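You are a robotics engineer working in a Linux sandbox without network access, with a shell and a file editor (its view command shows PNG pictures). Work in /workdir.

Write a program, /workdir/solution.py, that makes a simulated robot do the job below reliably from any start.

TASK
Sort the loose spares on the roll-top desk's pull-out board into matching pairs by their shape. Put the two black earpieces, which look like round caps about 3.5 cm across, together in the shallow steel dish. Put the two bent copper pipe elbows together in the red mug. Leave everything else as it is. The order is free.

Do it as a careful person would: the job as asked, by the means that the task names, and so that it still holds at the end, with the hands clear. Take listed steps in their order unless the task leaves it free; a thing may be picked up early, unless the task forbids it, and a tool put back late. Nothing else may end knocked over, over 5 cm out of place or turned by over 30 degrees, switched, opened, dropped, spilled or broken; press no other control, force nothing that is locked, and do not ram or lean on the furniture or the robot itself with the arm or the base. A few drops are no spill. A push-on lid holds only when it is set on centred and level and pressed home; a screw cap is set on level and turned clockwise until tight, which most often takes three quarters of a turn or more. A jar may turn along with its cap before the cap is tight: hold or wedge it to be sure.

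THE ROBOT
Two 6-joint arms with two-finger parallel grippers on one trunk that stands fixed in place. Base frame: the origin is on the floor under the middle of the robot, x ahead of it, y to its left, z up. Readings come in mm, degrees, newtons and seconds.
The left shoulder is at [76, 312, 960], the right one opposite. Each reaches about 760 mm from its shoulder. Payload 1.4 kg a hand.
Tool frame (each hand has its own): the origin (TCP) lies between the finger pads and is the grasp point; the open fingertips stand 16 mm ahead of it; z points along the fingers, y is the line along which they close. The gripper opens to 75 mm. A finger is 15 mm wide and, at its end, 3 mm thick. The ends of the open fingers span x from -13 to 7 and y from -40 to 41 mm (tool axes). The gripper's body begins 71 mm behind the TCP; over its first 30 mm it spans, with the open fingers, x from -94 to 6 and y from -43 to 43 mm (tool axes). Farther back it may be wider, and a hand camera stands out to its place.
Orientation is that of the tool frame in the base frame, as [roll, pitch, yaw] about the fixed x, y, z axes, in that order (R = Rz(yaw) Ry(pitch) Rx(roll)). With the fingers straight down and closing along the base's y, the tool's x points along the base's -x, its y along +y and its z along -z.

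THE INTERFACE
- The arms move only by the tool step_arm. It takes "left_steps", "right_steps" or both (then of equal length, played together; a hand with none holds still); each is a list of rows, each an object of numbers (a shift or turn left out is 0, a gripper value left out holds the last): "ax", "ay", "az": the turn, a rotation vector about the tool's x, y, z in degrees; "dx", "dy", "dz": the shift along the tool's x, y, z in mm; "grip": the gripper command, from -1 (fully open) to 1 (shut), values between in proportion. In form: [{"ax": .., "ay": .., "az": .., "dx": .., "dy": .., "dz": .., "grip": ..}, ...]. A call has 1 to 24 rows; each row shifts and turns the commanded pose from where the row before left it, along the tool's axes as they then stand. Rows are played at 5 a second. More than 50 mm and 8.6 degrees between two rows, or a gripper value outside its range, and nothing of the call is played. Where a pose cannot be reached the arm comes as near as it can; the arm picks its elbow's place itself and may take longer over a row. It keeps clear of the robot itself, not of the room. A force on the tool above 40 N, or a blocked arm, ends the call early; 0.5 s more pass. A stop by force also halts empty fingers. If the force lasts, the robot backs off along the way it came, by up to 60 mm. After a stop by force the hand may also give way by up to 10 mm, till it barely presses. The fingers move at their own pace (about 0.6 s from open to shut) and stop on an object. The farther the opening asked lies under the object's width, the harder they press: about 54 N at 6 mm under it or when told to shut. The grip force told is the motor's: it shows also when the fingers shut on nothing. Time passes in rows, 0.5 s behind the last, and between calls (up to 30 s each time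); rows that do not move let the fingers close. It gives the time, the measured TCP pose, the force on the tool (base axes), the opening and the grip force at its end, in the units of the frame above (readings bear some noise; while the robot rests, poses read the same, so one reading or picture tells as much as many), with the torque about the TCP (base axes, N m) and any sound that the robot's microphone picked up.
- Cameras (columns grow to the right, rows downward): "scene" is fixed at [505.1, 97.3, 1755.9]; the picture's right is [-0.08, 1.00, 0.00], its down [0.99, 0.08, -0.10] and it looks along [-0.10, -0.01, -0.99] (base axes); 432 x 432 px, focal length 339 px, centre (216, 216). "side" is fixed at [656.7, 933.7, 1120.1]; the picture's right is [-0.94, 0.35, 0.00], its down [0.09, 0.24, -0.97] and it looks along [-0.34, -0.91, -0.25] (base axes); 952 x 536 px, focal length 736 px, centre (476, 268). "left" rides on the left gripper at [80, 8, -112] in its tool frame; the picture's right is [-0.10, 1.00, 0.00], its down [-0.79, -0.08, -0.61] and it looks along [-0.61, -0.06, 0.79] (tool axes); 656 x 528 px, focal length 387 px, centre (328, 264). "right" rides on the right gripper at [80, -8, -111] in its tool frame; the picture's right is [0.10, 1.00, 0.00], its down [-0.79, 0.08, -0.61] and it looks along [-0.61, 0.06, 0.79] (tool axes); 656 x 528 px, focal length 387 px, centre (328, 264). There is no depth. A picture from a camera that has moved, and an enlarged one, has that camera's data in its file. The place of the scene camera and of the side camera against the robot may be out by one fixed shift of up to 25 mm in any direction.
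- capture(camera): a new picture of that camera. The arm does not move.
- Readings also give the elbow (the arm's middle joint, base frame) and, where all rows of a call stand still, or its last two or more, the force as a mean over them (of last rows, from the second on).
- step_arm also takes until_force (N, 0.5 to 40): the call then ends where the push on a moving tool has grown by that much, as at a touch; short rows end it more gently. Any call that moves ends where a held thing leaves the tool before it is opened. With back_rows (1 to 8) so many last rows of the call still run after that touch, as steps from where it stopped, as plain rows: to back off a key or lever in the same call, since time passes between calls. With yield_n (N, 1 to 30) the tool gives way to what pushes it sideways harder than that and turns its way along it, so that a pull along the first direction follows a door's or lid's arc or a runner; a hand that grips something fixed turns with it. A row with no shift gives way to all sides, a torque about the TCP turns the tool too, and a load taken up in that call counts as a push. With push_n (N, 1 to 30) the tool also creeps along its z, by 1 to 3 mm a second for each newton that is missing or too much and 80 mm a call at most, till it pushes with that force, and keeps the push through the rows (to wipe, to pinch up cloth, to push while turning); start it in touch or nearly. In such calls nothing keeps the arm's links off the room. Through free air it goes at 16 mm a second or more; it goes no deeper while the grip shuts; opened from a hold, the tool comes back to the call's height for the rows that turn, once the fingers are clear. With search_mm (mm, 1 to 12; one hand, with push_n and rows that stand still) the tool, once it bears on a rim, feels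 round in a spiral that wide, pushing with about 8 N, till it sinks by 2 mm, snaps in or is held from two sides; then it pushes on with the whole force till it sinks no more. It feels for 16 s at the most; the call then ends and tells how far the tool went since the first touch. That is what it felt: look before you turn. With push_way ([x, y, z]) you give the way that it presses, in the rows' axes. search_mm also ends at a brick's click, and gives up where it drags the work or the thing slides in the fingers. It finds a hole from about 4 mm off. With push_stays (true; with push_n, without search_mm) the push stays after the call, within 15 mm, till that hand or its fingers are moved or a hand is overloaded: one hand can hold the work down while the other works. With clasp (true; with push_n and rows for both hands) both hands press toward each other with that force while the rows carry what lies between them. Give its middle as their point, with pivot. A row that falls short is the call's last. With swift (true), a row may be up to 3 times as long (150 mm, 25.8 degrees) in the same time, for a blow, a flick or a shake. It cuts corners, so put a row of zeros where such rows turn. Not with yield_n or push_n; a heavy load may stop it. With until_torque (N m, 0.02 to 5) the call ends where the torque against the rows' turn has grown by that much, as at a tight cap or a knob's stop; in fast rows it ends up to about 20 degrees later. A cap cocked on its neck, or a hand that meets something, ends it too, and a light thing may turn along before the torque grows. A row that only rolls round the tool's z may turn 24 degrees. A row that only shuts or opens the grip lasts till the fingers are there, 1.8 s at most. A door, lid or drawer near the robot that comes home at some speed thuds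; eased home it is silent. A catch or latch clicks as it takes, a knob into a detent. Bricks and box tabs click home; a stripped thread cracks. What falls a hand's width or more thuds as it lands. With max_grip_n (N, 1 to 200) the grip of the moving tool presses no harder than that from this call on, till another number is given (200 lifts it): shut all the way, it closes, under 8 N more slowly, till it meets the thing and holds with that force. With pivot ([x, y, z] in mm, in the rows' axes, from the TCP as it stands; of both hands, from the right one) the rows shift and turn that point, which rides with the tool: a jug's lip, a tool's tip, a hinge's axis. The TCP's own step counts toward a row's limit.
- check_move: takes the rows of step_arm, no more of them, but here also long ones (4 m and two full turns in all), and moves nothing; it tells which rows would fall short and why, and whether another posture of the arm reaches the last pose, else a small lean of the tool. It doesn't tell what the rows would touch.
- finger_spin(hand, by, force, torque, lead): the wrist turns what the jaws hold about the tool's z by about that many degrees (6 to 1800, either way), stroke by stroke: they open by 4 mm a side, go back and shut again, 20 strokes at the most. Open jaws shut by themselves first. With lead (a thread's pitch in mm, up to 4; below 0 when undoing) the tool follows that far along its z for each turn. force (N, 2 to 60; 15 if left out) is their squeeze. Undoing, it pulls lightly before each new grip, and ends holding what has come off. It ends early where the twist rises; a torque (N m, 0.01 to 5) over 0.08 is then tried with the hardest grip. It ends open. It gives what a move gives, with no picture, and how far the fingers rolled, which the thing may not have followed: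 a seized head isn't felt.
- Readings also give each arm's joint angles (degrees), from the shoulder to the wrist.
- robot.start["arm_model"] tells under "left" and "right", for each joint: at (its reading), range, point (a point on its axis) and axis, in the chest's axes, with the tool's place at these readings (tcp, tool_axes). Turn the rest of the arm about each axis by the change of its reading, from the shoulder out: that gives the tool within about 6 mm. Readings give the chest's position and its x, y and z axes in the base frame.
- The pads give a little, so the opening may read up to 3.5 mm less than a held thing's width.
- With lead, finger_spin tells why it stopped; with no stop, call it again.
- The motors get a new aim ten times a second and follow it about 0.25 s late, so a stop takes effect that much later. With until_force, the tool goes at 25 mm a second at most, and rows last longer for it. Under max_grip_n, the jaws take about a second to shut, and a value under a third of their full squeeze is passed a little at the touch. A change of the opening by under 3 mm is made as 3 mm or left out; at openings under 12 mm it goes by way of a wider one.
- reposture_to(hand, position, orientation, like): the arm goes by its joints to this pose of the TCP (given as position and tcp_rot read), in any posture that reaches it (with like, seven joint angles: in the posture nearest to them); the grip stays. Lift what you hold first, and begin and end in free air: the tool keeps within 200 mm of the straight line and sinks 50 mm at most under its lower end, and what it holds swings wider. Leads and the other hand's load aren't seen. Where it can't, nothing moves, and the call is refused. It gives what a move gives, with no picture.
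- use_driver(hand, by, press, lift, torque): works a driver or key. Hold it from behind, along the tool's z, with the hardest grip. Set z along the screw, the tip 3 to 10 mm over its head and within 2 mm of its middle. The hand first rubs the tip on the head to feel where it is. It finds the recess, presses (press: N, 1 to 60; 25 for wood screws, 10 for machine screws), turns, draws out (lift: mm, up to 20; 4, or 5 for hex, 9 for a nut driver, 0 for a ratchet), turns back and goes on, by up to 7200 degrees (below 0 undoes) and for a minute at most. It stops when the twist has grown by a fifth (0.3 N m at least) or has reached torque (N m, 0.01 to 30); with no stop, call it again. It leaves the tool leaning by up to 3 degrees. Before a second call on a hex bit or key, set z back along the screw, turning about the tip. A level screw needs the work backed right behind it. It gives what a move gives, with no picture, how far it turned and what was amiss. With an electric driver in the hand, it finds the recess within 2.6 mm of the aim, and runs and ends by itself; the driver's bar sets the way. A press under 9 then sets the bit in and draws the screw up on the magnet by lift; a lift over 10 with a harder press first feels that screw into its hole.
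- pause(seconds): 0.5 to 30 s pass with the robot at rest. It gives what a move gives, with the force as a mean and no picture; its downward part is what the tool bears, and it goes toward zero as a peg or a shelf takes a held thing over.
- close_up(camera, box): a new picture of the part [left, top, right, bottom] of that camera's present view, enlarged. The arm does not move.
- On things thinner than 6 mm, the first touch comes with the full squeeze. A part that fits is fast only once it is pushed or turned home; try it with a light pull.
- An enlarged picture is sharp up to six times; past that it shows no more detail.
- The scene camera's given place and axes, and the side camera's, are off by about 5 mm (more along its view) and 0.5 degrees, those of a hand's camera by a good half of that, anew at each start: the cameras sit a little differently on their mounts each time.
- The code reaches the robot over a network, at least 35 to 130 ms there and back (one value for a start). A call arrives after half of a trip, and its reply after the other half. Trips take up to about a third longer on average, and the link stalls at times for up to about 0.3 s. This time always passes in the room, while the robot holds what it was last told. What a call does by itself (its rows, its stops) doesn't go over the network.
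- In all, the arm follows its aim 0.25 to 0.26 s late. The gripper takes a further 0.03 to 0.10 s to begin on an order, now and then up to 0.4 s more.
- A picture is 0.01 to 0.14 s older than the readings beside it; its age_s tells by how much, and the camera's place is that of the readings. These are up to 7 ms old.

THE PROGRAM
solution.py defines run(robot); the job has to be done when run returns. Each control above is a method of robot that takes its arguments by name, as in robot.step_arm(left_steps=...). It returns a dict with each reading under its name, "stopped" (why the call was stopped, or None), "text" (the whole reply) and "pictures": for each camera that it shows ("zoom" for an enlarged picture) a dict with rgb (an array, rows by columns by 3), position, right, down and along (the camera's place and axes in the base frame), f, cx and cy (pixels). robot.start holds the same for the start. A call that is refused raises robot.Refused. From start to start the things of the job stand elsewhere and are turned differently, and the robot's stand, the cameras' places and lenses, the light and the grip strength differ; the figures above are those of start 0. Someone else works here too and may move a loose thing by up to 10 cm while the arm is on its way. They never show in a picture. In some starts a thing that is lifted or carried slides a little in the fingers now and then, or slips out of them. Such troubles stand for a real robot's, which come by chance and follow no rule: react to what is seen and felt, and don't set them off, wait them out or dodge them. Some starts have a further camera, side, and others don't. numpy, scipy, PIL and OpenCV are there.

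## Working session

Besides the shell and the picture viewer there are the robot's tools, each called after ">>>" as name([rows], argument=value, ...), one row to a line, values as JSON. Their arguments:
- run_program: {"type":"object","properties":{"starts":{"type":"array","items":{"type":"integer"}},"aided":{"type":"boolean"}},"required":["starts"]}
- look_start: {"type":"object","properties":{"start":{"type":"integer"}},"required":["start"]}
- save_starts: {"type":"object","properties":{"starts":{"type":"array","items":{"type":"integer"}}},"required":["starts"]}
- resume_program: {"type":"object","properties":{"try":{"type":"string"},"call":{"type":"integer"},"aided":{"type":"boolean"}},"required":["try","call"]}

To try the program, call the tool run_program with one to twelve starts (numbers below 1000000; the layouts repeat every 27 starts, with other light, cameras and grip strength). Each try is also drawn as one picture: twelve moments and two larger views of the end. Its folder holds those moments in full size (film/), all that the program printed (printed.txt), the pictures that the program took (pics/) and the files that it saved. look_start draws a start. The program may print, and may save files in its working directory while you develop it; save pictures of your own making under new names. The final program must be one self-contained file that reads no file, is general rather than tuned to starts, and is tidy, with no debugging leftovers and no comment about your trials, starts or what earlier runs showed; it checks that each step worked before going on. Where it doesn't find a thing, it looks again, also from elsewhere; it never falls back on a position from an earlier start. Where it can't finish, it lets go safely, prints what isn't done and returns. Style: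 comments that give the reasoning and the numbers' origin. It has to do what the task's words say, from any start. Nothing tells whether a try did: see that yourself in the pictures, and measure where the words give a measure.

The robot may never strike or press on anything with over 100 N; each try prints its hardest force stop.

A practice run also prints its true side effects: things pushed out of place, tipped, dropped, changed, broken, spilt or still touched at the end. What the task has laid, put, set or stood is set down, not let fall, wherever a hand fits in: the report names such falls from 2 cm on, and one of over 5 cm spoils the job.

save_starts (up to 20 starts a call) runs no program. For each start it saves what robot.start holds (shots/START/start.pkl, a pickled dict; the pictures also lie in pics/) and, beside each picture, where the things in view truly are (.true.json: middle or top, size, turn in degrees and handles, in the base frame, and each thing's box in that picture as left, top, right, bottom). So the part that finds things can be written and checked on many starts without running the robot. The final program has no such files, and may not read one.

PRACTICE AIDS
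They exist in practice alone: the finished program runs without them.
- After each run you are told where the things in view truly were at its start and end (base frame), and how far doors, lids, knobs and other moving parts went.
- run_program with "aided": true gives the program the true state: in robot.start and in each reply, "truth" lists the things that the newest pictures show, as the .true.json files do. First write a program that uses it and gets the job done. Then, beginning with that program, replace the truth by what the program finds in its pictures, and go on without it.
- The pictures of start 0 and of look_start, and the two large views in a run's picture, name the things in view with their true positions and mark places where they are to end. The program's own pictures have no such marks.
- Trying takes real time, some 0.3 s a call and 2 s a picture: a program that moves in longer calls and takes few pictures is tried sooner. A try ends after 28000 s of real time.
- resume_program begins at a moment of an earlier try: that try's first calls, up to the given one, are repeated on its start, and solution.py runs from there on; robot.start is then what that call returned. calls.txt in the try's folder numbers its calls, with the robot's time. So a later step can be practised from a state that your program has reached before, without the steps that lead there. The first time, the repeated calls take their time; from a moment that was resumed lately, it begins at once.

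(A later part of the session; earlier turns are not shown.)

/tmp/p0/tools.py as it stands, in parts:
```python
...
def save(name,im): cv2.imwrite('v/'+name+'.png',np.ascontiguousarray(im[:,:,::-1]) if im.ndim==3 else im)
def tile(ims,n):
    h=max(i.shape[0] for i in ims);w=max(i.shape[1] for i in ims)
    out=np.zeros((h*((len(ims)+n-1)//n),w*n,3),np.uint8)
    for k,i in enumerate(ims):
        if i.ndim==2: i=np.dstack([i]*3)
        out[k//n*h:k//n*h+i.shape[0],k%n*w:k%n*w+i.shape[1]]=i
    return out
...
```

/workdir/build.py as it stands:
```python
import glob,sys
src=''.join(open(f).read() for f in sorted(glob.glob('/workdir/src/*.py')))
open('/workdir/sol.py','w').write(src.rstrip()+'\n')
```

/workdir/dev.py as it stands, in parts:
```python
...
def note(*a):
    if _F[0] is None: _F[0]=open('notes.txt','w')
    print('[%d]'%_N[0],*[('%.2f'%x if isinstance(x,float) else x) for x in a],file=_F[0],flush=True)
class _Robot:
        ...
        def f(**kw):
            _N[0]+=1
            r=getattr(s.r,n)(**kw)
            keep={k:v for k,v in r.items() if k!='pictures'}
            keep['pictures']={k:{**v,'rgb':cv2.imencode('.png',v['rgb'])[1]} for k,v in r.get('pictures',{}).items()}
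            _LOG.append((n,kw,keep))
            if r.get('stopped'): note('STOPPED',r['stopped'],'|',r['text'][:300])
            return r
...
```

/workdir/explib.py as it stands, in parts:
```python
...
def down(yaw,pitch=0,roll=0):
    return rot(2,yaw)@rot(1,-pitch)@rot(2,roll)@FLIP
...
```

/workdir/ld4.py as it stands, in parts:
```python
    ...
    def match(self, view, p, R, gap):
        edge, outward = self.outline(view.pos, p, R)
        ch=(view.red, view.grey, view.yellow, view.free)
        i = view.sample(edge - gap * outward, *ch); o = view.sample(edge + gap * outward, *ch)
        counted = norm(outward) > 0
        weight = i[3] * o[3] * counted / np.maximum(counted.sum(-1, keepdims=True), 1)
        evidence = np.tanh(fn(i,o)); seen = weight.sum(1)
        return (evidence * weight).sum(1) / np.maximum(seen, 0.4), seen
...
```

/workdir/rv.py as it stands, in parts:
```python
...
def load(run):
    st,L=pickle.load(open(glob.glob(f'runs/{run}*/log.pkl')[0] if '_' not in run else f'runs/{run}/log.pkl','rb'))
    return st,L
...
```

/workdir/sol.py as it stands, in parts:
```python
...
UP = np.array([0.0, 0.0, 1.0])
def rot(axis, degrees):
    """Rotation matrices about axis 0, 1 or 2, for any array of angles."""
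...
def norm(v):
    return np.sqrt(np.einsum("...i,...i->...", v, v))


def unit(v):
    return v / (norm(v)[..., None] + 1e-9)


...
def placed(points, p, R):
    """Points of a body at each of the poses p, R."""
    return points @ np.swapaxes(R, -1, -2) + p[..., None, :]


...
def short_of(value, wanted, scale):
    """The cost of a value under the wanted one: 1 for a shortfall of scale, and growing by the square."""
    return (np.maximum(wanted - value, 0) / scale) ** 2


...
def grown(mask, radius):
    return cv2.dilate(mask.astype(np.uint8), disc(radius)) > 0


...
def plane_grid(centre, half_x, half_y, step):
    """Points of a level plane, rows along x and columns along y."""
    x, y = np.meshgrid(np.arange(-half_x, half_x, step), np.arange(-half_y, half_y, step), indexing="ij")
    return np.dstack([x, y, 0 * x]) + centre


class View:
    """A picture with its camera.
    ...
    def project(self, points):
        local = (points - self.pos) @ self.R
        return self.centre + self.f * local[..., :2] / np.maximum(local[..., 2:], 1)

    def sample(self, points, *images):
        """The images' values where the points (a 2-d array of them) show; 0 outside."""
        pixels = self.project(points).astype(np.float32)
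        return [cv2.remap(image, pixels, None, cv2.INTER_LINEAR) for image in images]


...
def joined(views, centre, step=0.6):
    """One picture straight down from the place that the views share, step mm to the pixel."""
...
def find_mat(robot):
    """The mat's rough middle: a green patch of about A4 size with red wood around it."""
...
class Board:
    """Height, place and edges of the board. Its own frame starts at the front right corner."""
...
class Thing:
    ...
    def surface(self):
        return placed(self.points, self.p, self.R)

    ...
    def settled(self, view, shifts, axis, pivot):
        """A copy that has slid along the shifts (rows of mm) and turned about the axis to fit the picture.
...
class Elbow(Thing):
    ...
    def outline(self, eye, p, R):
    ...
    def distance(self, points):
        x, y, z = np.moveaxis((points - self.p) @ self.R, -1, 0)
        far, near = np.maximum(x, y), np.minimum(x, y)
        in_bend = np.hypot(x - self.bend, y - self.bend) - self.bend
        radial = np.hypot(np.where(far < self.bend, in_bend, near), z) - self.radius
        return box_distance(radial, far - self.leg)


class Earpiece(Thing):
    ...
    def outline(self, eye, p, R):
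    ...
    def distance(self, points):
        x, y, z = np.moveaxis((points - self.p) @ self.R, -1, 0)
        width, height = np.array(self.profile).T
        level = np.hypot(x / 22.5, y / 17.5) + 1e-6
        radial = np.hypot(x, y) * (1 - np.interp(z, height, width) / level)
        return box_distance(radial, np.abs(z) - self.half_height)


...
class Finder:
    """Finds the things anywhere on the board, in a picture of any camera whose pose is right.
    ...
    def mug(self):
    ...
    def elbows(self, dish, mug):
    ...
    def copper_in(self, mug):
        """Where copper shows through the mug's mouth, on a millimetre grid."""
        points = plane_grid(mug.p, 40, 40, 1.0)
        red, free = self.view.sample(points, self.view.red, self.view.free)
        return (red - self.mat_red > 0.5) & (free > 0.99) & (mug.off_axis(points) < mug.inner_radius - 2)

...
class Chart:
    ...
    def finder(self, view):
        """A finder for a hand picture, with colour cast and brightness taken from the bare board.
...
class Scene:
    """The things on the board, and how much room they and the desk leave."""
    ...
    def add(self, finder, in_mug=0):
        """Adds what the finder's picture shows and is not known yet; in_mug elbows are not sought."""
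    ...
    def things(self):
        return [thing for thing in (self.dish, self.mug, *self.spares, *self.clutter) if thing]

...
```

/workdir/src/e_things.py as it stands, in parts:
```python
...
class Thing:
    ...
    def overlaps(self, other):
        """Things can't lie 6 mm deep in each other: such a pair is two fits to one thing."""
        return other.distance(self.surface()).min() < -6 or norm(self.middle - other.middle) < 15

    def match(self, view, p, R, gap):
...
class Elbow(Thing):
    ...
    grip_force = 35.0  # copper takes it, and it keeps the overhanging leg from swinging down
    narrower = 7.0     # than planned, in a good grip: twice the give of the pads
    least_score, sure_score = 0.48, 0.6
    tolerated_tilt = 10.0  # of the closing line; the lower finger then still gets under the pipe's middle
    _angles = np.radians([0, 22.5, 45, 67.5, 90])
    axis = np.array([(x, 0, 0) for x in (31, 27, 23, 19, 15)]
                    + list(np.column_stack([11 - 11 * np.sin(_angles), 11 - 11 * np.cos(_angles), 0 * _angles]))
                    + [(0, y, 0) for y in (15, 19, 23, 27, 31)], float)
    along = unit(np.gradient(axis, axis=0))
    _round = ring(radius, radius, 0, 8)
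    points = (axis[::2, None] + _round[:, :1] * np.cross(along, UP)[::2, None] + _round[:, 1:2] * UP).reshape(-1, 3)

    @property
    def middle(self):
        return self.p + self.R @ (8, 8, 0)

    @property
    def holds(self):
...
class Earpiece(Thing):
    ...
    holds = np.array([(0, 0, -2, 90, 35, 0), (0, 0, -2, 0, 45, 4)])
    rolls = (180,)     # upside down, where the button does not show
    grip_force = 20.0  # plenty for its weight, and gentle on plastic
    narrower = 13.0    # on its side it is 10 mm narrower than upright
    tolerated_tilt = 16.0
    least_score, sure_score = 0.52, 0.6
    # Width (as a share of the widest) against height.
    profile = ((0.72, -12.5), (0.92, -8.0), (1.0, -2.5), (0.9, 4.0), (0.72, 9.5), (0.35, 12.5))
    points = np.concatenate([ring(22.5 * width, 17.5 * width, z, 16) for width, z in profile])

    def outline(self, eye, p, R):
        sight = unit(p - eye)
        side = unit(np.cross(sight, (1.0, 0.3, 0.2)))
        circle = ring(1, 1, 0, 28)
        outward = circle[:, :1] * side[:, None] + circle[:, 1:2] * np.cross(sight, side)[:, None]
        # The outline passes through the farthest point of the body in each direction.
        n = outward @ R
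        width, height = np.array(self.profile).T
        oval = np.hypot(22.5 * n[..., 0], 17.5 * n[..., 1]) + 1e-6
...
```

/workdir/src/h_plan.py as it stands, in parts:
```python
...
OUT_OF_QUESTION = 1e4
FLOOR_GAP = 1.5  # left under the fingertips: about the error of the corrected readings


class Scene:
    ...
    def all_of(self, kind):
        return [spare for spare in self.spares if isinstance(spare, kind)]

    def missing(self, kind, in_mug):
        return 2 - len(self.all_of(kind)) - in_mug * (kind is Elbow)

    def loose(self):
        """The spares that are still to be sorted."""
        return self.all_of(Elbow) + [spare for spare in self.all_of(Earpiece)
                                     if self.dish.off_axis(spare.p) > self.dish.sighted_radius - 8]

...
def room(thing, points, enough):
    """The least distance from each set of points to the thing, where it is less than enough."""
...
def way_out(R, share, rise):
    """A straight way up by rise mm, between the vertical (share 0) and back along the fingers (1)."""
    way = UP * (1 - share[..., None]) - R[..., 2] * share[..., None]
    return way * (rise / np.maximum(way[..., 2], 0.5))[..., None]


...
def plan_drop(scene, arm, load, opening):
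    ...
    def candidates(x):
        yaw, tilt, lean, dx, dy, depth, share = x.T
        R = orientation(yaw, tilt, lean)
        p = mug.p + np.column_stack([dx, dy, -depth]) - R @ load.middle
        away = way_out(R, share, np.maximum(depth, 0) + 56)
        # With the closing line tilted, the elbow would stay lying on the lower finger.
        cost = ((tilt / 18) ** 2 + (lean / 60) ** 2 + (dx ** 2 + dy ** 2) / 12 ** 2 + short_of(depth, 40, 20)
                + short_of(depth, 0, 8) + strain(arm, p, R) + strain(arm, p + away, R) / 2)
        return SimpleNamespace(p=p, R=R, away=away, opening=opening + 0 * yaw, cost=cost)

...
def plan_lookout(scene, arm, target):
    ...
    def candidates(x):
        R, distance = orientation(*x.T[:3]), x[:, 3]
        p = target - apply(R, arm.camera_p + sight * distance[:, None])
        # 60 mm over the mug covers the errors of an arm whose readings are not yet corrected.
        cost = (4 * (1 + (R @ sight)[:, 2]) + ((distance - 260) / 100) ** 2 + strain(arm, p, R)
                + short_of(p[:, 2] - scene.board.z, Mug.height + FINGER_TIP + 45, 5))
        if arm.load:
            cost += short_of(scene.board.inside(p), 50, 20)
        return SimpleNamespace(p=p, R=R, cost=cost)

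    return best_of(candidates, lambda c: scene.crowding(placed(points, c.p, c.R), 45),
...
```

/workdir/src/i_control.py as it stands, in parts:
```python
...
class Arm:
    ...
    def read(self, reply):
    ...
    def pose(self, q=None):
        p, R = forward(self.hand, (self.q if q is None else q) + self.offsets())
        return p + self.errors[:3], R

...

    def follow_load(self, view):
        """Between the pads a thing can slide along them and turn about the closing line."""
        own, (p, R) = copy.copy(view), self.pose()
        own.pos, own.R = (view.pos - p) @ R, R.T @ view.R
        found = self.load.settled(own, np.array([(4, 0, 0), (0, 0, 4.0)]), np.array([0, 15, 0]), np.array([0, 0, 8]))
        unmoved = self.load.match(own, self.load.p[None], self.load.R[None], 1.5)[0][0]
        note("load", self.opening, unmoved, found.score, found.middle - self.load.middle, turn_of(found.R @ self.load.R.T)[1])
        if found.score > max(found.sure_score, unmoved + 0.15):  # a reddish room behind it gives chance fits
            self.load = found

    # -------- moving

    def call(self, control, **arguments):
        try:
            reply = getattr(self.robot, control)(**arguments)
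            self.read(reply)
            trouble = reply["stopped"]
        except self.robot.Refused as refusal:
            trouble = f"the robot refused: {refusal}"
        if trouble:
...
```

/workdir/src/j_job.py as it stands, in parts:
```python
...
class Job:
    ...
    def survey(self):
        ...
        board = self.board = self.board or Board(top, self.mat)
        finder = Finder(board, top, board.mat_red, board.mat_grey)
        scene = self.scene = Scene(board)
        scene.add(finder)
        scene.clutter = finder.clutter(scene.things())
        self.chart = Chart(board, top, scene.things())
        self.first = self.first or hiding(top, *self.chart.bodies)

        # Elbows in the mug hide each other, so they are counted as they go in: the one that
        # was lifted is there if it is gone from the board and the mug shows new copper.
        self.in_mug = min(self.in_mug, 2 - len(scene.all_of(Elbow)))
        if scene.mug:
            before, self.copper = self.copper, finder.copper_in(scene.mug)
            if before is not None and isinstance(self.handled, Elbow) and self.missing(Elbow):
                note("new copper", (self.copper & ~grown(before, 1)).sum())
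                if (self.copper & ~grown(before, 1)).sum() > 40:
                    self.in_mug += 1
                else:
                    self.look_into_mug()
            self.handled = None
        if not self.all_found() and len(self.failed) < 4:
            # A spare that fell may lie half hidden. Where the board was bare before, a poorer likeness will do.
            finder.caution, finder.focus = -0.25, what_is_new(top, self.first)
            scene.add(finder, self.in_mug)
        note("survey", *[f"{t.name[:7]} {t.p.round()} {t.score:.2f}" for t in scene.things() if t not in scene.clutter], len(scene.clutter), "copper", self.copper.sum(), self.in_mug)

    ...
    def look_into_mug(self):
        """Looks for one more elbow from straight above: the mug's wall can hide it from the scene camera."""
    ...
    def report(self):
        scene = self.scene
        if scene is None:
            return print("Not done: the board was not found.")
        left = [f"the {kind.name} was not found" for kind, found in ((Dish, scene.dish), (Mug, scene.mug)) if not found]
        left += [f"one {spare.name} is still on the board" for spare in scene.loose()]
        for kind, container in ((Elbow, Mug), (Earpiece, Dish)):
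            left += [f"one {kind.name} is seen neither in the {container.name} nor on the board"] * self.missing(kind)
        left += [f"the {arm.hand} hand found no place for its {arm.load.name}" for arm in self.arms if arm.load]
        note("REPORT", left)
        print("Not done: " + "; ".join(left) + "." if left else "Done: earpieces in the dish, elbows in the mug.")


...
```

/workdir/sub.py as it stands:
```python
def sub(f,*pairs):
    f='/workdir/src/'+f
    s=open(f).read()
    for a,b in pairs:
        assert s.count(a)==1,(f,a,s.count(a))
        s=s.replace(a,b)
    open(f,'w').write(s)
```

View /workdir/v/a.png

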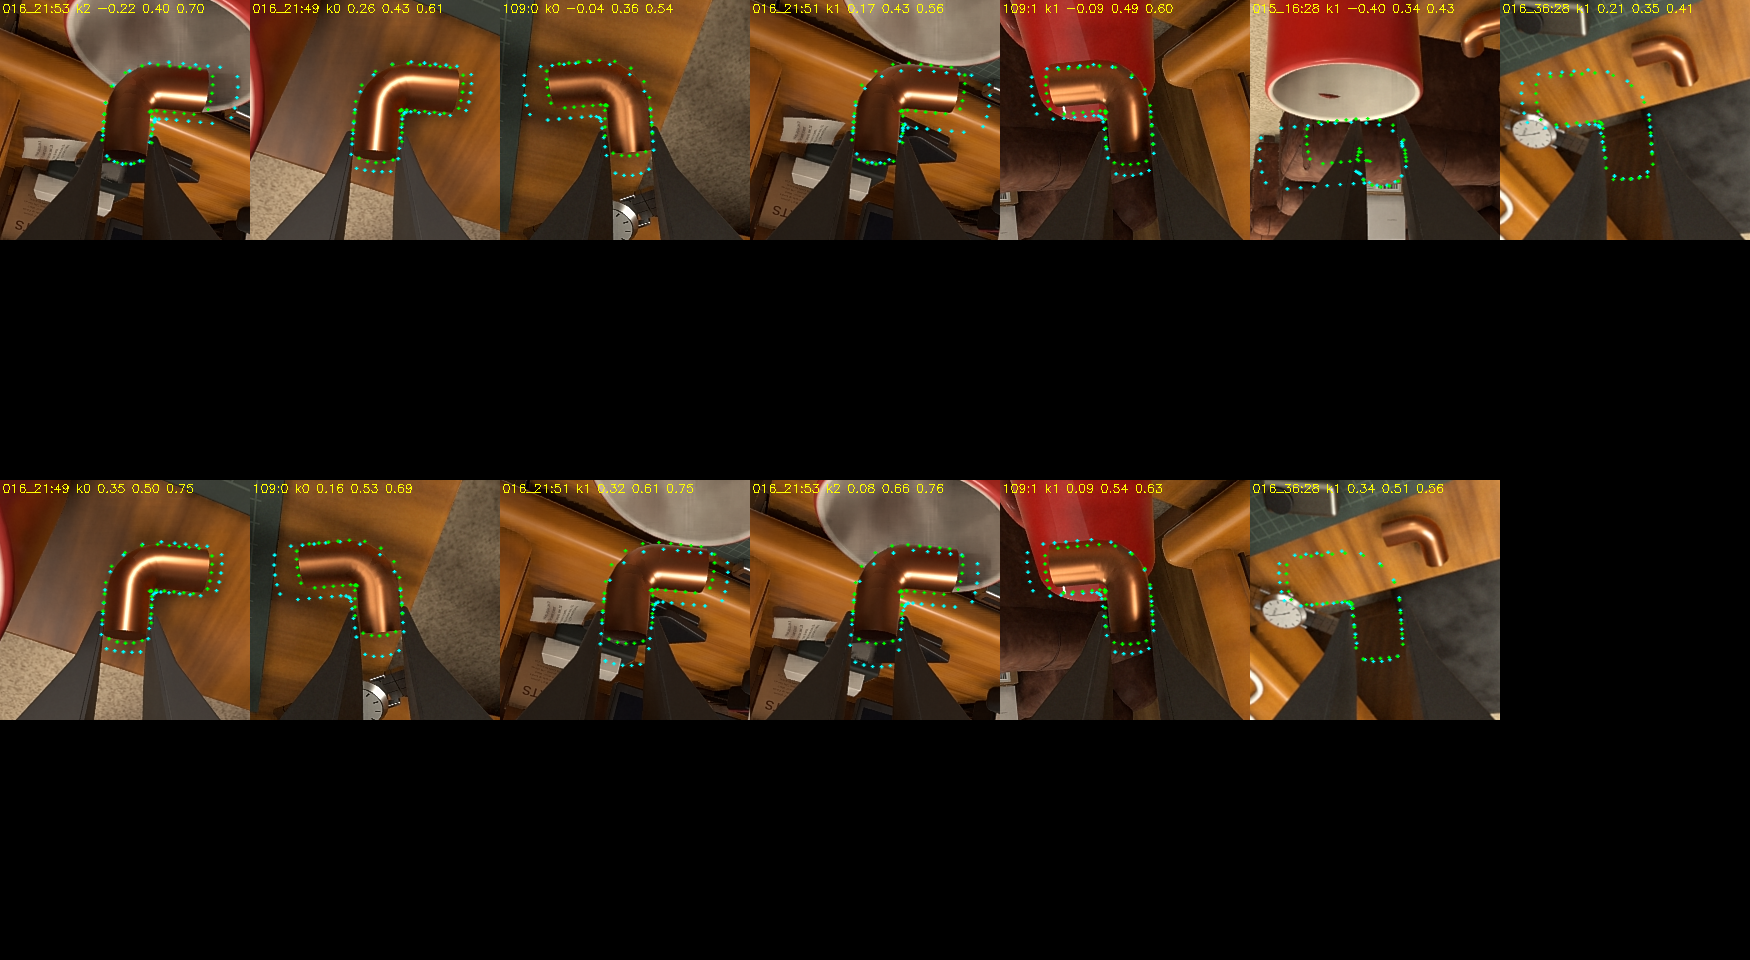

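```bash
cd /workdir; cat > /tmp/e.py <<'EOF'
from sub import sub
s=open('/workdir/src/i_control.py').read()
a=s.index('    def follow_load(self, view):');b=s.index('    # -------- moving\n')
new='''    def follow_load(self, view):
        """Between the pads a thing can slide along them and turn about the closing line, or swing right down."""
        load, own, (p, R) = self.load, copy.copy(view), self.pose()
        own.pos, own.R = (view.pos - p) @ R, R.T @ view.R
        pads, fits = np.array([0, 0, 8]), []
        for swing in rot(1, np.sign(np.cross(R[2], load.middle - pads)[1]) * np.array([0, 30, 60])):
            swung = copy.copy(load)
            swung.p, swung.R = pads + swing @ (load.p - pads), swing @ load.R
            fits.append(swung.settled(own, np.array([(4, 0, 0), (0, 0, 4.0)]), np.array([0, 15, 0]), pads))
        slid, swung = fits[0], max(fits[1:], key=lambda fit: fit.score)
        # A reddish room behind it gives chance fits, so a new pose has to fit clearly better than the old one.
        better = load.match(own, load.p[None], load.R[None], 1.5)[0][0] + 0.15
        note("load", self.opening, better - 0.15, slid.score, swung.score, slid.middle - load.middle, swung.middle - load.middle)
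        if swung.score > max(load.least_score, better, slid.score + 0.05):
            self.load = swung
        elif slid.score > max(load.sure_score, better):
            self.load = slid

'''
open('/workdir/src/i_control.py','w').write(s[:a]+new+s[b:])
sub('h_plan.py',
("FLOOR_GAP = 1.5  # left under the fingertips: about the error of the corrected readings\n",
 "FLOOR_GAP = 1.5  # left under the fingertips: about the error of the corrected readings\nDROOP = 35.0     # by which an elbow hangs lower once it has swung down about the end of a leg\n"),
("        away = way_out(R, share, np.maximum(depth, 0) + 56)\n","        away = way_out(R, share, np.maximum(depth, 0) + DROOP + 30)\n"),
("""    if arm.load:
        # Counted by the length""","""    if arm.load:
        # The mug tips easily, so the load has to clear its rim even if it swings down on the way.
        cost += short_of(room(scene.mug, placed(arm.load.surface(), p, R) - DROOP * UP, 20), 20, 3)
        # Counted by the length"""))
EOF
PYTHONPATH=. python3 /tmp/e.py; python3 build.py; cat runs/017_start107/printed.txt; ls runs/017_start107/pics | grep -v json | tr '\n' ' '; cat runs/017_start107/calls.txt | cut -c1-60 | grep -n -v step_arm | head -80; cat rp2.py
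```

```text
Trying again: the copper elbow is not where it was.
Not done: one copper elbow is seen neither in the red mug nor on the board.
000_left.png 000_right.png 000_scene.png 000_side.png 004_scene.png 005_scene.png 006_zoom.png 007_zoom.png 008_zoom.png 009_zoom.png 010_zoom.png 011_zoom.png 014_left.png 017_left.png 022_left.png 025_left.png 031_left.png 035_left.png 037_left.png 046_scene.png 047_zoom.png 048_zoom.png 049_zoom.png 050_zoom.png 051_zoom.png 052_zoom.png 055_right.png 058_right.png 063_right.png 067_scene.png 068_zoom.png 069_zoom.png 070_zoom.png 071_zoom.png 072_zoom.png 073_zoom.png 078_right.png 081_right.png 091_right.png 095_right.png 097_right.png 105_scene.png 106_zoom.png 107_zoom.png 108_zoom.png 109_zoom.png 110_zoom.png 111_zoom.png 115_left.png 117_left.png 128_left.png 130_left.png 133_left.png 145_scene.png 146_zoom.png 147_zoom.png 148_zoom.png 149_zoom.png 150_zoom.png 151_zoom.png 155_left.png 157_left.png 168_left.png 170_left.png 172_left.png 179_scene.png 180_zoom.png 181_zoom.png 182_zoom.png 183_zoom.png 184_zoom.png 185_zoom.png 187_left.png 190_left.png 192_left.png 194_left.png 197_left.png 201_right.png 204_right.png 206_right.png 208_right.png 211_right.png 3:3 5.1 s capture
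4:4 5.2 s capture
5:5 5.3 s close_up
6:6 5.3 s close_up
7:7 5.4 s close_up
8:8 5.5 s close_up
9:9 5.6 s close_up
10:10 5.7 s close_up
12:12 23.4 s capture
14:14 30.9 s capture
17:17 41.8 s capture
20:20 46.1 s capture
25:25 54.6 s capture
28:28 64.2 s capture
30:30 66.7 s capture
36:36 81.3 s capture
37:37 81.4 s close_up
38:38 81.5 s close_up
39:39 81.5 s close_up
40:40 81.6 s close_up
41:41 81.7 s close_up
42:42 81.8 s close_up
44:44 99.1 s capture
46:46 106.5 s capture
50:50 118.1 s capture
53:53 125.3 s capture
54:54 125.4 s close_up
55:55 125.5 s close_up
56:56 125.6 s close_up
57:57 125.6 s close_up
58:58 125.7 s close_up
59:59 125.8 s close_up
63:63 143.3 s capture
65:65 146.2 s capture
74:74 157.7 s capture
77:77 167.3 s capture
79:79 171.2 s capture
85:85 188.9 s capture
86:86 188.9 s close_up
87:87 189.0 s close_up
88:88 189.1 s close_up
89:89 189.2 s close_up
90:90 189.2 s close_up
91:91 189.3 s close_up
94:94 203.8 s capture
96:96 207.0 s capture
106:106 221.2 s capture
108:108 228.2 s capture
110:110 232.3 s capture
121:121 253.0 s capture
122:122 253.1 s close_up
123:123 253.2 s close_up
124:124 253.2 s close_up
125:125 253.3 s close_up
126:126 253.4 s close_up
127:127 253.5 s close_up
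130:130 269.5 s capture
132:132 272.3 s capture
142:142 286.2 s capture
144:144 292.8 s capture
146:146 296.1 s capture
152:152 311.9 s capture
153:153 312.0 s close_up
154:154 312.1 s close_up
155:155 312.2 s close_up
156:156 312.3 s close_up
157:157 312.4 s close_up
158:158 312.4 s close_up
160:160 323.4 s capture
162:162 331.2 s capture
164:164 337.4 s capture
166:166 345.4 s capture
168:168 353.3 s capture
172:172 369.1 s capture
174:174 375.3 s capture
176:176 381.2 s capture
178:178 388.5 s capture
180:180 395.1 s capture
from replay import *
V=[]
_l=Arm.look
def lk(s,c):
    v=_l(s,c);V.append((v,s.pose(),s.opening,copy.copy(s.load),rb.job.scene.things()));return v
Arm.look=lk
st,_=load(sys.argv[2]);rb=Fake(sys.argv[1],st,int(sys.argv[3]));job=rb.job=Job(rb)
try:
    while job.attempt(job.next_step): pass
except Stop: pass
ims=[]
for v,(p,R),op,ld,T in V[-int(sys.argv[4]):]:
    im=v.rgb.copy()
    for t in T:
        if not isinstance(t,Clutter): dots(im,v,t.outline(v.pos,t.p[None],t.R[None])[0][0])
    dots(im,v,Fingers(p,R,op).outline(None,p[None],R[None])[0][0],(255,255,0))
    if ld:
        print('load',ld.p,ld.R);dots(im,v,ld.outline(v.pos,(p+R@ld.p)[None],(R@ld.R)[None])[0][0],(0,255,0))
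    ims.append(im)
save('a',tile(ims,2))
pickle.dump([(v,P,op,ld) for v,P,op,ld,T in V],open('/tmp/V.pkl','wb'))
```

```bash
cd /workdir; cat > cm2.py <<'EOF'
from rv import *
import json
def pic(f):
    j=json.load(open(f[:-4]+'.json'));return {**j,'rgb':cv2.imread(f)[...,::-1].copy()}
d='runs/017_start107/pics/'
print(json.load(open(d+'005_scene.json')).keys())
EOF
python3 cm2.py; cat replay.py
```

```text
dict_keys(['position', 'right', 'down', 'along', 'f', 'cx', 'cy', 'age_s'])
"""offline replay of an unlogged try from its pictures: the tool pose is taken from the next hand picture"""
from rv import *
import json,sol,os
np.set_printoptions(precision=1,suppress=True,linewidth=200)
class Stop(Exception): pass
def pic(f):
    j=json.load(open(f));j['rgb']=np.ascontiguousarray(cv2.imread(f[:-5]+'.png')[...,::-1]);return j
class Fake:
    class Refused(Exception): pass
    def __init__(s,run,start,upto):
        s.files=[f for f in sorted(glob.glob(f'runs/{run}/pics/*.json')) if not os.path.basename(f).startswith('000')]
        s.start=start;s.k=0;s.state={k:v for k,v in start.items() if k!='pictures'};s.state['stopped']=None;s.upto=upto;s.rows=[]
    def nxt(s,name):
        f=s.files[s.k];assert name in os.path.basename(f),(f,name);s.k+=1
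        if s.k>s.upto: raise Stop()
        return {**s.state,'pictures':{name:pic(f)}}
    def capture(s,camera):
        if camera in SIDE: s.sync(camera)
        return s.nxt(camera)
    def close_up(s,**k): return s.nxt('zoom')
    def setpose(s,h,p,R):
        s.state[h+'_position']=p.tolist();s.state[h+'_tcp_rot']=Rotation.from_matrix(R).as_euler('xyz',degrees=True).tolist()
    def sync(s,h):
        arm=[a for a in s.job.arms if a.hand==h][0];v=View(pic(s.files[s.k]));R=v.R@arm.camera_R.T;s.setpose(h,v.pos-R@arm.camera_p,R);old=arm.pose()[0];arm.read(s.state)
        print('   sync',os.path.basename(s.files[s.k]),arm.pose()[0]-old)
    def step_arm(s,**k):
        h='left' if 'left_steps' in k else 'right';arm=[a for a in s.job.arms if a.hand==h][0];r=k[h+'_steps']
        if 'grip' in r[0]: s.state[h+'_width']=(1-r[0]['grip'])*37.5 if r[0]['grip']<1 else s.width(arm)
        else: s.setpose(h,*forward(h,arm.goal))
        return dict(s.state)
    def width(s,arm): return 17.0
_f=Arm.follow
def fol(s,path,pace): s.goal=path[-1];_f(s,path,pace)
Arm.follow=fol
sol.note=lambda *a:print(*[('%.2f'%x if isinstance(x,float) else x) for x in a])
_reg=Chart.register
def reg(s,v,p,c):
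    r=_reg(s,v,p,c);print('   reg %.2f'%r[0],r[1],np.sqrt(np.diag(c)));return r
Chart.register=reg
WAYS=[]
_pw=sol.plan_way
def pw(scene,arm,goal):
    q=_pw(scene,arm,goal);a=copy.copy(arm);a.errors=arm.errors.copy();WAYS.append((scene,a,goal,q));return q
sol.plan_way=pw
if __name__=='__main__':
    st,_=load(sys.argv[2]);rb=Fake(sys.argv[1],st,int(sys.argv[3]));job=rb.job=Job(rb)
    try:
        while job.attempt(job.next_step): pass
    except Stop: pass
    pickle.dump(WAYS,open('/tmp/ways.pkl','wb')) if 0 else None
    scene,arm,goal,q=WAYS[-1];p,R=arm.pose(q);print('errors',arm.errors,'mug',scene.board.local(scene.mug.p),scene.mug.yaw)
    parts=dict(f=arm.shape.fingers(arm.opening),b=arm.shape.body,l=arm.load.surface())
    for i in range(len(q)): print(i,scene.board.local(p[i]),(R[i][:,2]*100),q[i],{k:round(float(scene.mug.distance(placed(v,p[i],R[i])).min())) for k,v in parts.items()})
```

```bash
cd /workdir; cat > cm2.py <<'EOF'
from replay import *
d='runs/017_start107/pics/'
P=lambda n:View(pic(glob.glob(d+'%03d_*.json'%n)[0]))
class R0:
    def capture(s,camera): return {'pictures':{'scene':pic(d+'004_scene.json')}}
mat=find_mat(R0());board=None;ims=[];prev=None;ims2=[]
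for n in (5,46,67,105,145,179):
    top=joined([P(k) for k in range(n,n+7)],mat+(-20,-10,0));board=board or Board(top,mat)
    f=Finder(board,top,board.mat_red,board.mat_grey);sc=Scene(board);sc.add(f);c=f.copper_in(sc.mug)
    print(n,[(t.name[:6],t.p.round().tolist()) for t in sc.things()],c.sum(),None if prev is None else ((c&~grown(prev,1)).sum(),(c&~prev).sum(),(prev&~c).sum()));prev=c
    rgb,=top.sample(plane_grid(sc.mug.p,50,50,0.4),top.rgb);ims.append(rgb.astype(np.uint8));ims2.append(cv2.resize(np.dstack([c*255]*3).astype(np.uint8),(250,250)))
H=[cv2.resize(P(n).rgb[:500,78:578],(250,250)) for n in (35,37,95,97,187,190,192,194,197,201,204,206)]
save('a',tile(ims+ims2+H,6))
EOF
python3 cm2.py
```

```text
5 [('steel ', [620.0, 41.0, 797.0]), ('red mu', [553.0, -103.0, 848.0]), ('copper', [756.0, -133.0, 761.0]), ('copper', [613.0, 244.0, 761.0]), ('earpie', [729.0, 136.0, 768.0]), ('earpie', [742.0, 179.0, 768.0])] 4 None
46 [('steel ', [620.0, 41.0, 797.0]), ('red mu', [553.0, -103.0, 848.0]), ('copper', [757.0, -133.0, 761.0]), ('copper', [745.0, -109.0, 761.0]), ('earpie', [729.0, 136.0, 768.0]), ('earpie', [742.0, 179.0, 768.0])] 730 (np.int64(726), np.int64(726), np.int64(0))
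67 [('steel ', [620.0, 41.0, 797.0]), ('red mu', [553.0, -103.0, 848.0]), ('copper', [757.0, -133.0, 761.0]), ('earpie', [729.0, 135.0, 768.0]), ('earpie', [741.0, 179.0, 768.0])] 730 (np.int64(0), np.int64(4), np.int64(4))
105 [('steel ', [620.0, 41.0, 797.0]), ('red mu', [553.0, -103.0, 848.0]), ('earpie', [729.0, 136.0, 768.0]), ('earpie', [741.0, 179.0, 768.0])] 1161 (np.int64(417), np.int64(478), np.int64(47))
145 [('steel ', [621.0, 41.0, 797.0]), ('red mu', [553.0, -103.0, 848.0]), ('earpie', [612.0, 19.0, 781.0]), ('earpie', [741.0, 179.0, 768.0])] 1155 (np.int64(0), np.int64(2), np.int64(8))
179 [('steel ', [621.0, 41.0, 797.0]), ('red mu', [553.0, -103.0, 848.0]), ('earpie', [612.0, 19.0, 781.0]), ('earpie', [638.0, 63.0, 781.0])] 1158 (np.int64(0), np.int64(7), np.int64(4))
```

View /workdir/v/a.png

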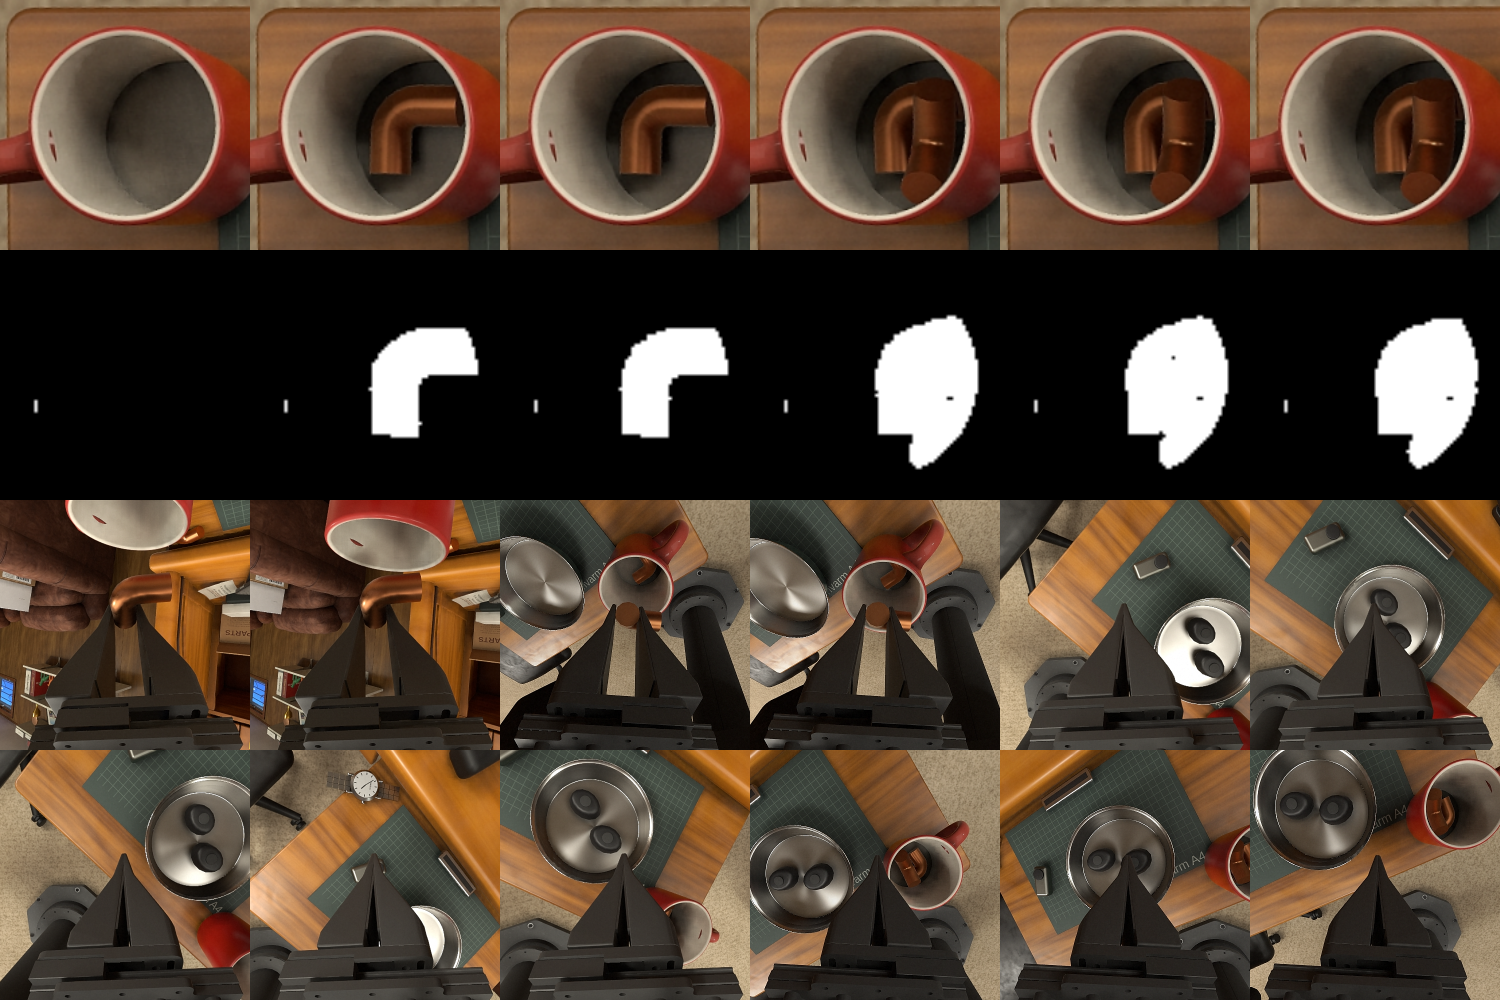

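```bash
cd /workdir; cat > cm3.py <<'EOF'
from replay import *
d='runs/017_start107/pics/'
P=lambda n:View(pic(glob.glob(d+'%03d_*.json'%n)[0]))
class R0:
    def capture(s,camera): return {'pictures':{'scene':pic(d+'004_scene.json')}}
mat=find_mat(R0());board=None;ims=[]
for n in (5,46,67):
    top=joined([P(k) for k in range(n,n+7)],mat+(-20,-10,0));board=board or Board(top,mat)
    f=Finder(board,top,board.mat_red,board.mat_grey);sc=Scene(board);sc.add(f)
    E=f.elbows(sc.dish,sc.mug);print([(e.p,e.yaw,e.roll,e.score) for e in E], [[round(a.distance(b.surface()).min(),1) for b in E] for a in E])
    im=top.rgb.astype(np.uint8).copy()
    for e,c in zip(E,((0,255,255),(0,255,0),(255,0,255))): 
        for u in top.project(e.outline(top.pos,e.p[None],e.R[None])[0][0]): im[int(round(u[1])),int(round(u[0]))]=c
    u=top.project(np.array([750,-120,761.])).astype(int);ims.append(cv2.resize(im[u[1]-90:u[1]+70,u[0]-80:u[0]+80],None,fx=3,fy=3,interpolation=cv2.INTER_NEAREST))
save('a',tile(ims,3))
EOF
python3 cm3.py
```

```text
[(array([ 756.5, -133. ,  761.5]), 116.00000000000001, 0, 0.8568815597229534), (array([ 756.4, -133.1,  761.5]), 116.00000000000001, 0, 0.8557439736194079), (array([613. , 244. , 761.5]), -10.000000000000014, 0, 0.841228121270736)] [[np.float64(-0.0), np.float64(-0.1), np.float64(348.5)], [np.float64(-0.1), np.float64(-0.0), np.float64(348.5)], [np.float64(348.5), np.float64(348.5), np.float64(-0.0)]]
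[(array([ 756.7, -132.8,  761.5]), 117.0, 0, 0.8645333091004027), (array([ 756.7, -132.8,  761.5]), 117.0, 0, 0.8643085333622164), (array([ 744.5, -109.1,  761.5]), -69.00000000000001, 90, 0.617867270228453)] [[np.float64(-0.0), np.float64(-0.0), np.float64(-5.8)], [np.float64(-0.0), np.float64(-0.0), np.float64(-5.8)], [np.float64(-5.6), np.float64(-5.6), np.float64(-0.0)]]
[(array([ 756.6, -133. ,  761.5]), 116.00000000000001, 0, 0.8520369446939892), (array([ 756.6, -133. ,  761.5]), 116.00000000000001, 0, 0.8518468315402665)] [[np.float64(-0.0), np.float64(-0.0)], [np.float64(-0.0), np.float64(-0.0)]]
```

View /workdir/v/a.png

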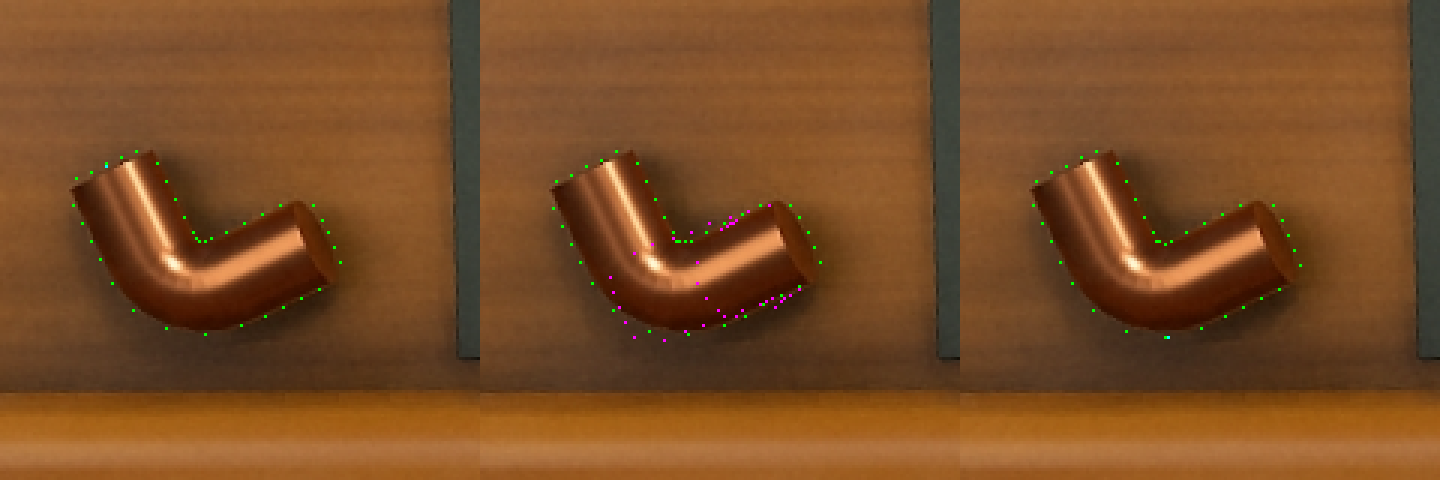

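```bash
cd /workdir; cat > /tmp/e.py <<'EOF'
from sub import sub
sub('e_things.py',
('''        """Things can't lie 6 mm deep in each other: such a pair is two fits to one thing."""
        return other.distance(self.surface()).min() < -6 or norm(self.middle - other.middle) < 15
''','''        """A spare's core, 4 mm or more under its skin, can't lie in another: such a pair is two fits to one."""
        return other.distance(placed(self.core, self.p, self.R)).min() < 0
'''),
('''    along = unit(np.gradient(axis, axis=0))
''','''    along, core = unit(np.gradient(axis, axis=0)), axis[1:-1]
'''),
('''for width, z in profile])
''','''for width, z in profile])
    core = 0.6 * points
'''))
sub('h_plan.py',
("        return 2 - len(self.all_of(kind)) - in_mug * (kind is Elbow)\n","        return max(2 - len(self.all_of(kind)) - in_mug * (kind is Elbow), 0)\n"))
sub('j_job.py',
('''        # Elbows in the mug hide each other, so they are counted as they go in: the one that
        # was lifted is there if it is gone from the board and the mug shows new copper.
        self.in_mug = min(self.in_mug, 2 - len(scene.all_of(Elbow)))
        if scene.mug:
            before, self.copper = self.copper, finder.copper_in(scene.mug)
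            if before is not None and isinstance(self.handled, Elbow) and self.missing(Elbow):
                note("new copper", (self.copper & ~grown(before, 1)).sum())
                if (self.copper & ~grown(before, 1)).sum() > 40:
                    self.in_mug += 1
                else:
                    self.look_into_mug()
''','''        if scene.mug:
            # Elbows in the mug hide each other, so they are counted as they go in: the one
            # that was lifted is there if the mug shows new copper (grain makes under 10 square mm).
            before, self.copper = self.copper, finder.copper_in(scene.mug)
            if before is not None and isinstance(self.handled, Elbow):
                self.in_mug = min(self.in_mug, 1)
                note("new copper", (self.copper & ~grown(before, 1)).sum())
                if (self.copper & ~grown(before, 1)).sum() > 40:
                    self.in_mug += 1
                elif self.missing(Elbow):
                    self.look_into_mug()
'''),
('''        left += [f"one {spare.name} is still on the board" for spare in scene.loose()]
        for kind, container in ((Elbow, Mug), (Earpiece, Dish)):
            left += [f"one {kind.name} is seen neither in the {container.name} nor on the board"] * self.missing(kind)
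''','''        if not left:
            left = [f"one {spare.name} is still on the board" for spare in scene.loose()]
            for kind, home in ((Elbow, Mug), (Earpiece, Dish)):
                left += [f"one {kind.name} is seen neither in the {home.name} nor on the board"] * self.missing(kind)
'''))
EOF
PYTHONPATH=. python3 /tmp/e.py; sh mk.sh; python3 cm2.py; cat ft5.py; cat hh3.py
```

```text
5 [('steel ', [620.0, 41.0, 797.0]), ('red mu', [553.0, -103.0, 848.0]), ('copper', [756.0, -133.0, 761.0]), ('copper', [613.0, 244.0, 761.0]), ('earpie', [729.0, 136.0, 768.0]), ('earpie', [742.0, 179.0, 768.0])] 4 None
46 [('steel ', [620.0, 41.0, 797.0]), ('red mu', [553.0, -103.0, 848.0]), ('copper', [757.0, -133.0, 761.0]), ('earpie', [729.0, 136.0, 768.0]), ('earpie', [742.0, 179.0, 768.0])] 730 (np.int64(726), np.int64(726), np.int64(0))
67 [('steel ', [620.0, 41.0, 797.0]), ('red mu', [553.0, -103.0, 848.0]), ('copper', [757.0, -133.0, 761.0]), ('earpie', [729.0, 135.0, 768.0]), ('earpie', [741.0, 179.0, 768.0])] 730 (np.int64(0), np.int64(4), np.int64(4))
105 [('steel ', [620.0, 41.0, 797.0]), ('red mu', [553.0, -103.0, 848.0]), ('earpie', [729.0, 136.0, 768.0]), ('earpie', [741.0, 179.0, 768.0])] 1161 (np.int64(417), np.int64(478), np.int64(47))
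145 [('steel ', [621.0, 41.0, 797.0]), ('red mu', [553.0, -103.0, 848.0]), ('earpie', [612.0, 19.0, 781.0]), ('earpie', [741.0, 179.0, 768.0])] 1155 (np.int64(0), np.int64(2), np.int64(8))
179 [('steel ', [621.0, 41.0, 797.0]), ('red mu', [553.0, -103.0, 848.0]), ('earpie', [612.0, 19.0, 781.0]), ('earpie', [638.0, 63.0, 781.0])] 1158 (np.int64(0), np.int64(7), np.int64(4))
"""recall per top picture"""
from ft import *
from ft3 import snap
from multiprocessing import Pool
sol.Elbow.sure_score=sol.Earpiece.sure_score=0.15
def top(nm):
  R=[];off={}
  for d,v,b in items(nm):
    F=Finder(b,v,b.mat_red,b.mat_grey);di=F.dish();g=F.mug();tr=d['truth']
    if not g: continue
    o=off.setdefault(d['run'],di.p-[x for x in tr if 'dish' in x['name']][0]['centre'])
    C=F.elbows(di,g)+F.earpieces(di,g);used=[]
    cen=lambda t:(t.p+t.R@[10.5,10.5,0] if isinstance(t,Elbow) else t.p)-o
    for x in tr:
        if x['name'] in('copper elbow','earpiece') and g.off_axis(np.array(x['centre'])+o)>45:
            c=[t for t in C if t.name==x['name'] and norm((cen(t)-x['centre'])[:2])<7]
            t=c[0] if c else None
            R.append(('T',x['name']+'*'*int(di.off_axis(np.array(x['centre'])+o)<70),t.score if t else 0,d['run'][9:]+':%d r%d'%(d['n'],t.roll if t else -1),snap(v,t or Earpiece(np.array(x['centre'])+o))))
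            if t: used.append(t)
    for t in C:
        if all(norm(t.middle-u.middle)>20 for u in used): R.append(('F',t.name+'*'*int(di.off_axis(t.p)<70),t.score,d['run'][9:]+':%d r%d'%(d['n'],t.roll),snap(v,t)))
  return R
if __name__=='__main__':
    with Pool(2) as P: R=sum(P.map(top,sys.argv[1:],1),[])
    ims=[]
    for nm in('copper elbow','earpiece','earpiece*'):
        T=sorted([r for r in R if r[:2]==('T',nm)],key=lambda r:r[2]);F=sorted([r for r in R if r[:2]==('F',nm)],key=lambda r:-r[2])
        print(nm,len(T),[('%.2f'%r[2],r[3]) for r in T[:10]],np.percentile([r[2] for r in T],[10,50]).round(2).tolist(),'\n   false',[('%.2f'%r[2],r[3]) for r in F[:5]])
        ims+=[r[4] for r in T[:5]+F[:5]]
    save('a',tile(ims,10))
from rv import *
import sol,inspect
src=inspect.getsource(sol.plan_way)
new=src.replace('def plan_way','def plan_way2').replace('''cost = cost.mean(1) + ''','''lengths = norm(np.gradient(p, axis=1)) + 2
    lengths[:, [0,-1]] /= 2
    cost = (cost * lengths).sum(1) / 300 + ''')
exec(new,vars(sol))
def clear(sc,arm,q):
    qq=np.column_stack([np.interp(np.linspace(0,30,121),np.arange(31),a) for a in q.T]);p,R=arm.pose(qq)
    own=[arm.shape.fingers(arm.opening),arm.shape.body]+([arm.load.surface()] if arm.load else []);P=placed(np.concatenate(own),p,R)
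    d=np.min([sc.desk_distance(P).min(-1)]+[room(t,P,60) for t in sc.things()],0)
    mid=(norm((p-p[0])[:,:2])>25)&(norm((p-p[-1])[:,:2])>25)
    return (p[:,2].max()-sc.board.z,d[mid].min() if mid.any() else 60,d.min()-min(d[0],d[-1]))
out=[]
for tag in sys.argv[1:]:
  for d in sorted(glob.glob(f'runs/{tag}_*')):
    st,L=load(d[5:]);looks=[e[1] for e in L if e[0]=='look']
    class Rb: start=st
    for a,c in zip(looks,looks[1:]):
        if a['hand']==c['hand'] and norm(a['pose'][0]-c['pose'][0])>50 and c['n']-a['n']<5 and bool(a['load'])==bool(c['load']):
            arm=Arm(Rb,a['hand']);arm.q=inverse(a['hand'],*a['pose']);goal=inverse(a['hand'],*c['pose']);arm.opening=c['opening'];arm.located=True
            if np.isnan([arm.q,goal]).any(): continue
            T,b=scene_at(L,a['n']);sc=Scene(b);sc.dish,sc.mug=T[:2];sc.spares=[t for t in T if isinstance(t,(Elbow,Earpiece))];sc.clutter=[t for t in T if isinstance(t,Clutter)]
            if a['load']:
                t=(Elbow if 'elbow' in a['load'][0] else Earpiece)(a['load'][1]);t.R=a['load'][2];arm.load=t
                sc=sc.without(min(sc.spares,key=lambda s:norm((s.p-a['pose'][0])[:2])))
            out.append((bool(a['load']),*clear(sc,arm,sol.plan_way(sc,arm,goal)),*clear(sc,arm,sol.plan_way2(sc,arm,goal))))
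out=np.array(out);np.set_printoptions(precision=0,suppress=True)
for k in (0,1): print(k,(out[:,0]==k).sum(),'\n',np.percentile(out[out[:,0]==k,1:],[0,3,10,50,90,100],axis=0))
```

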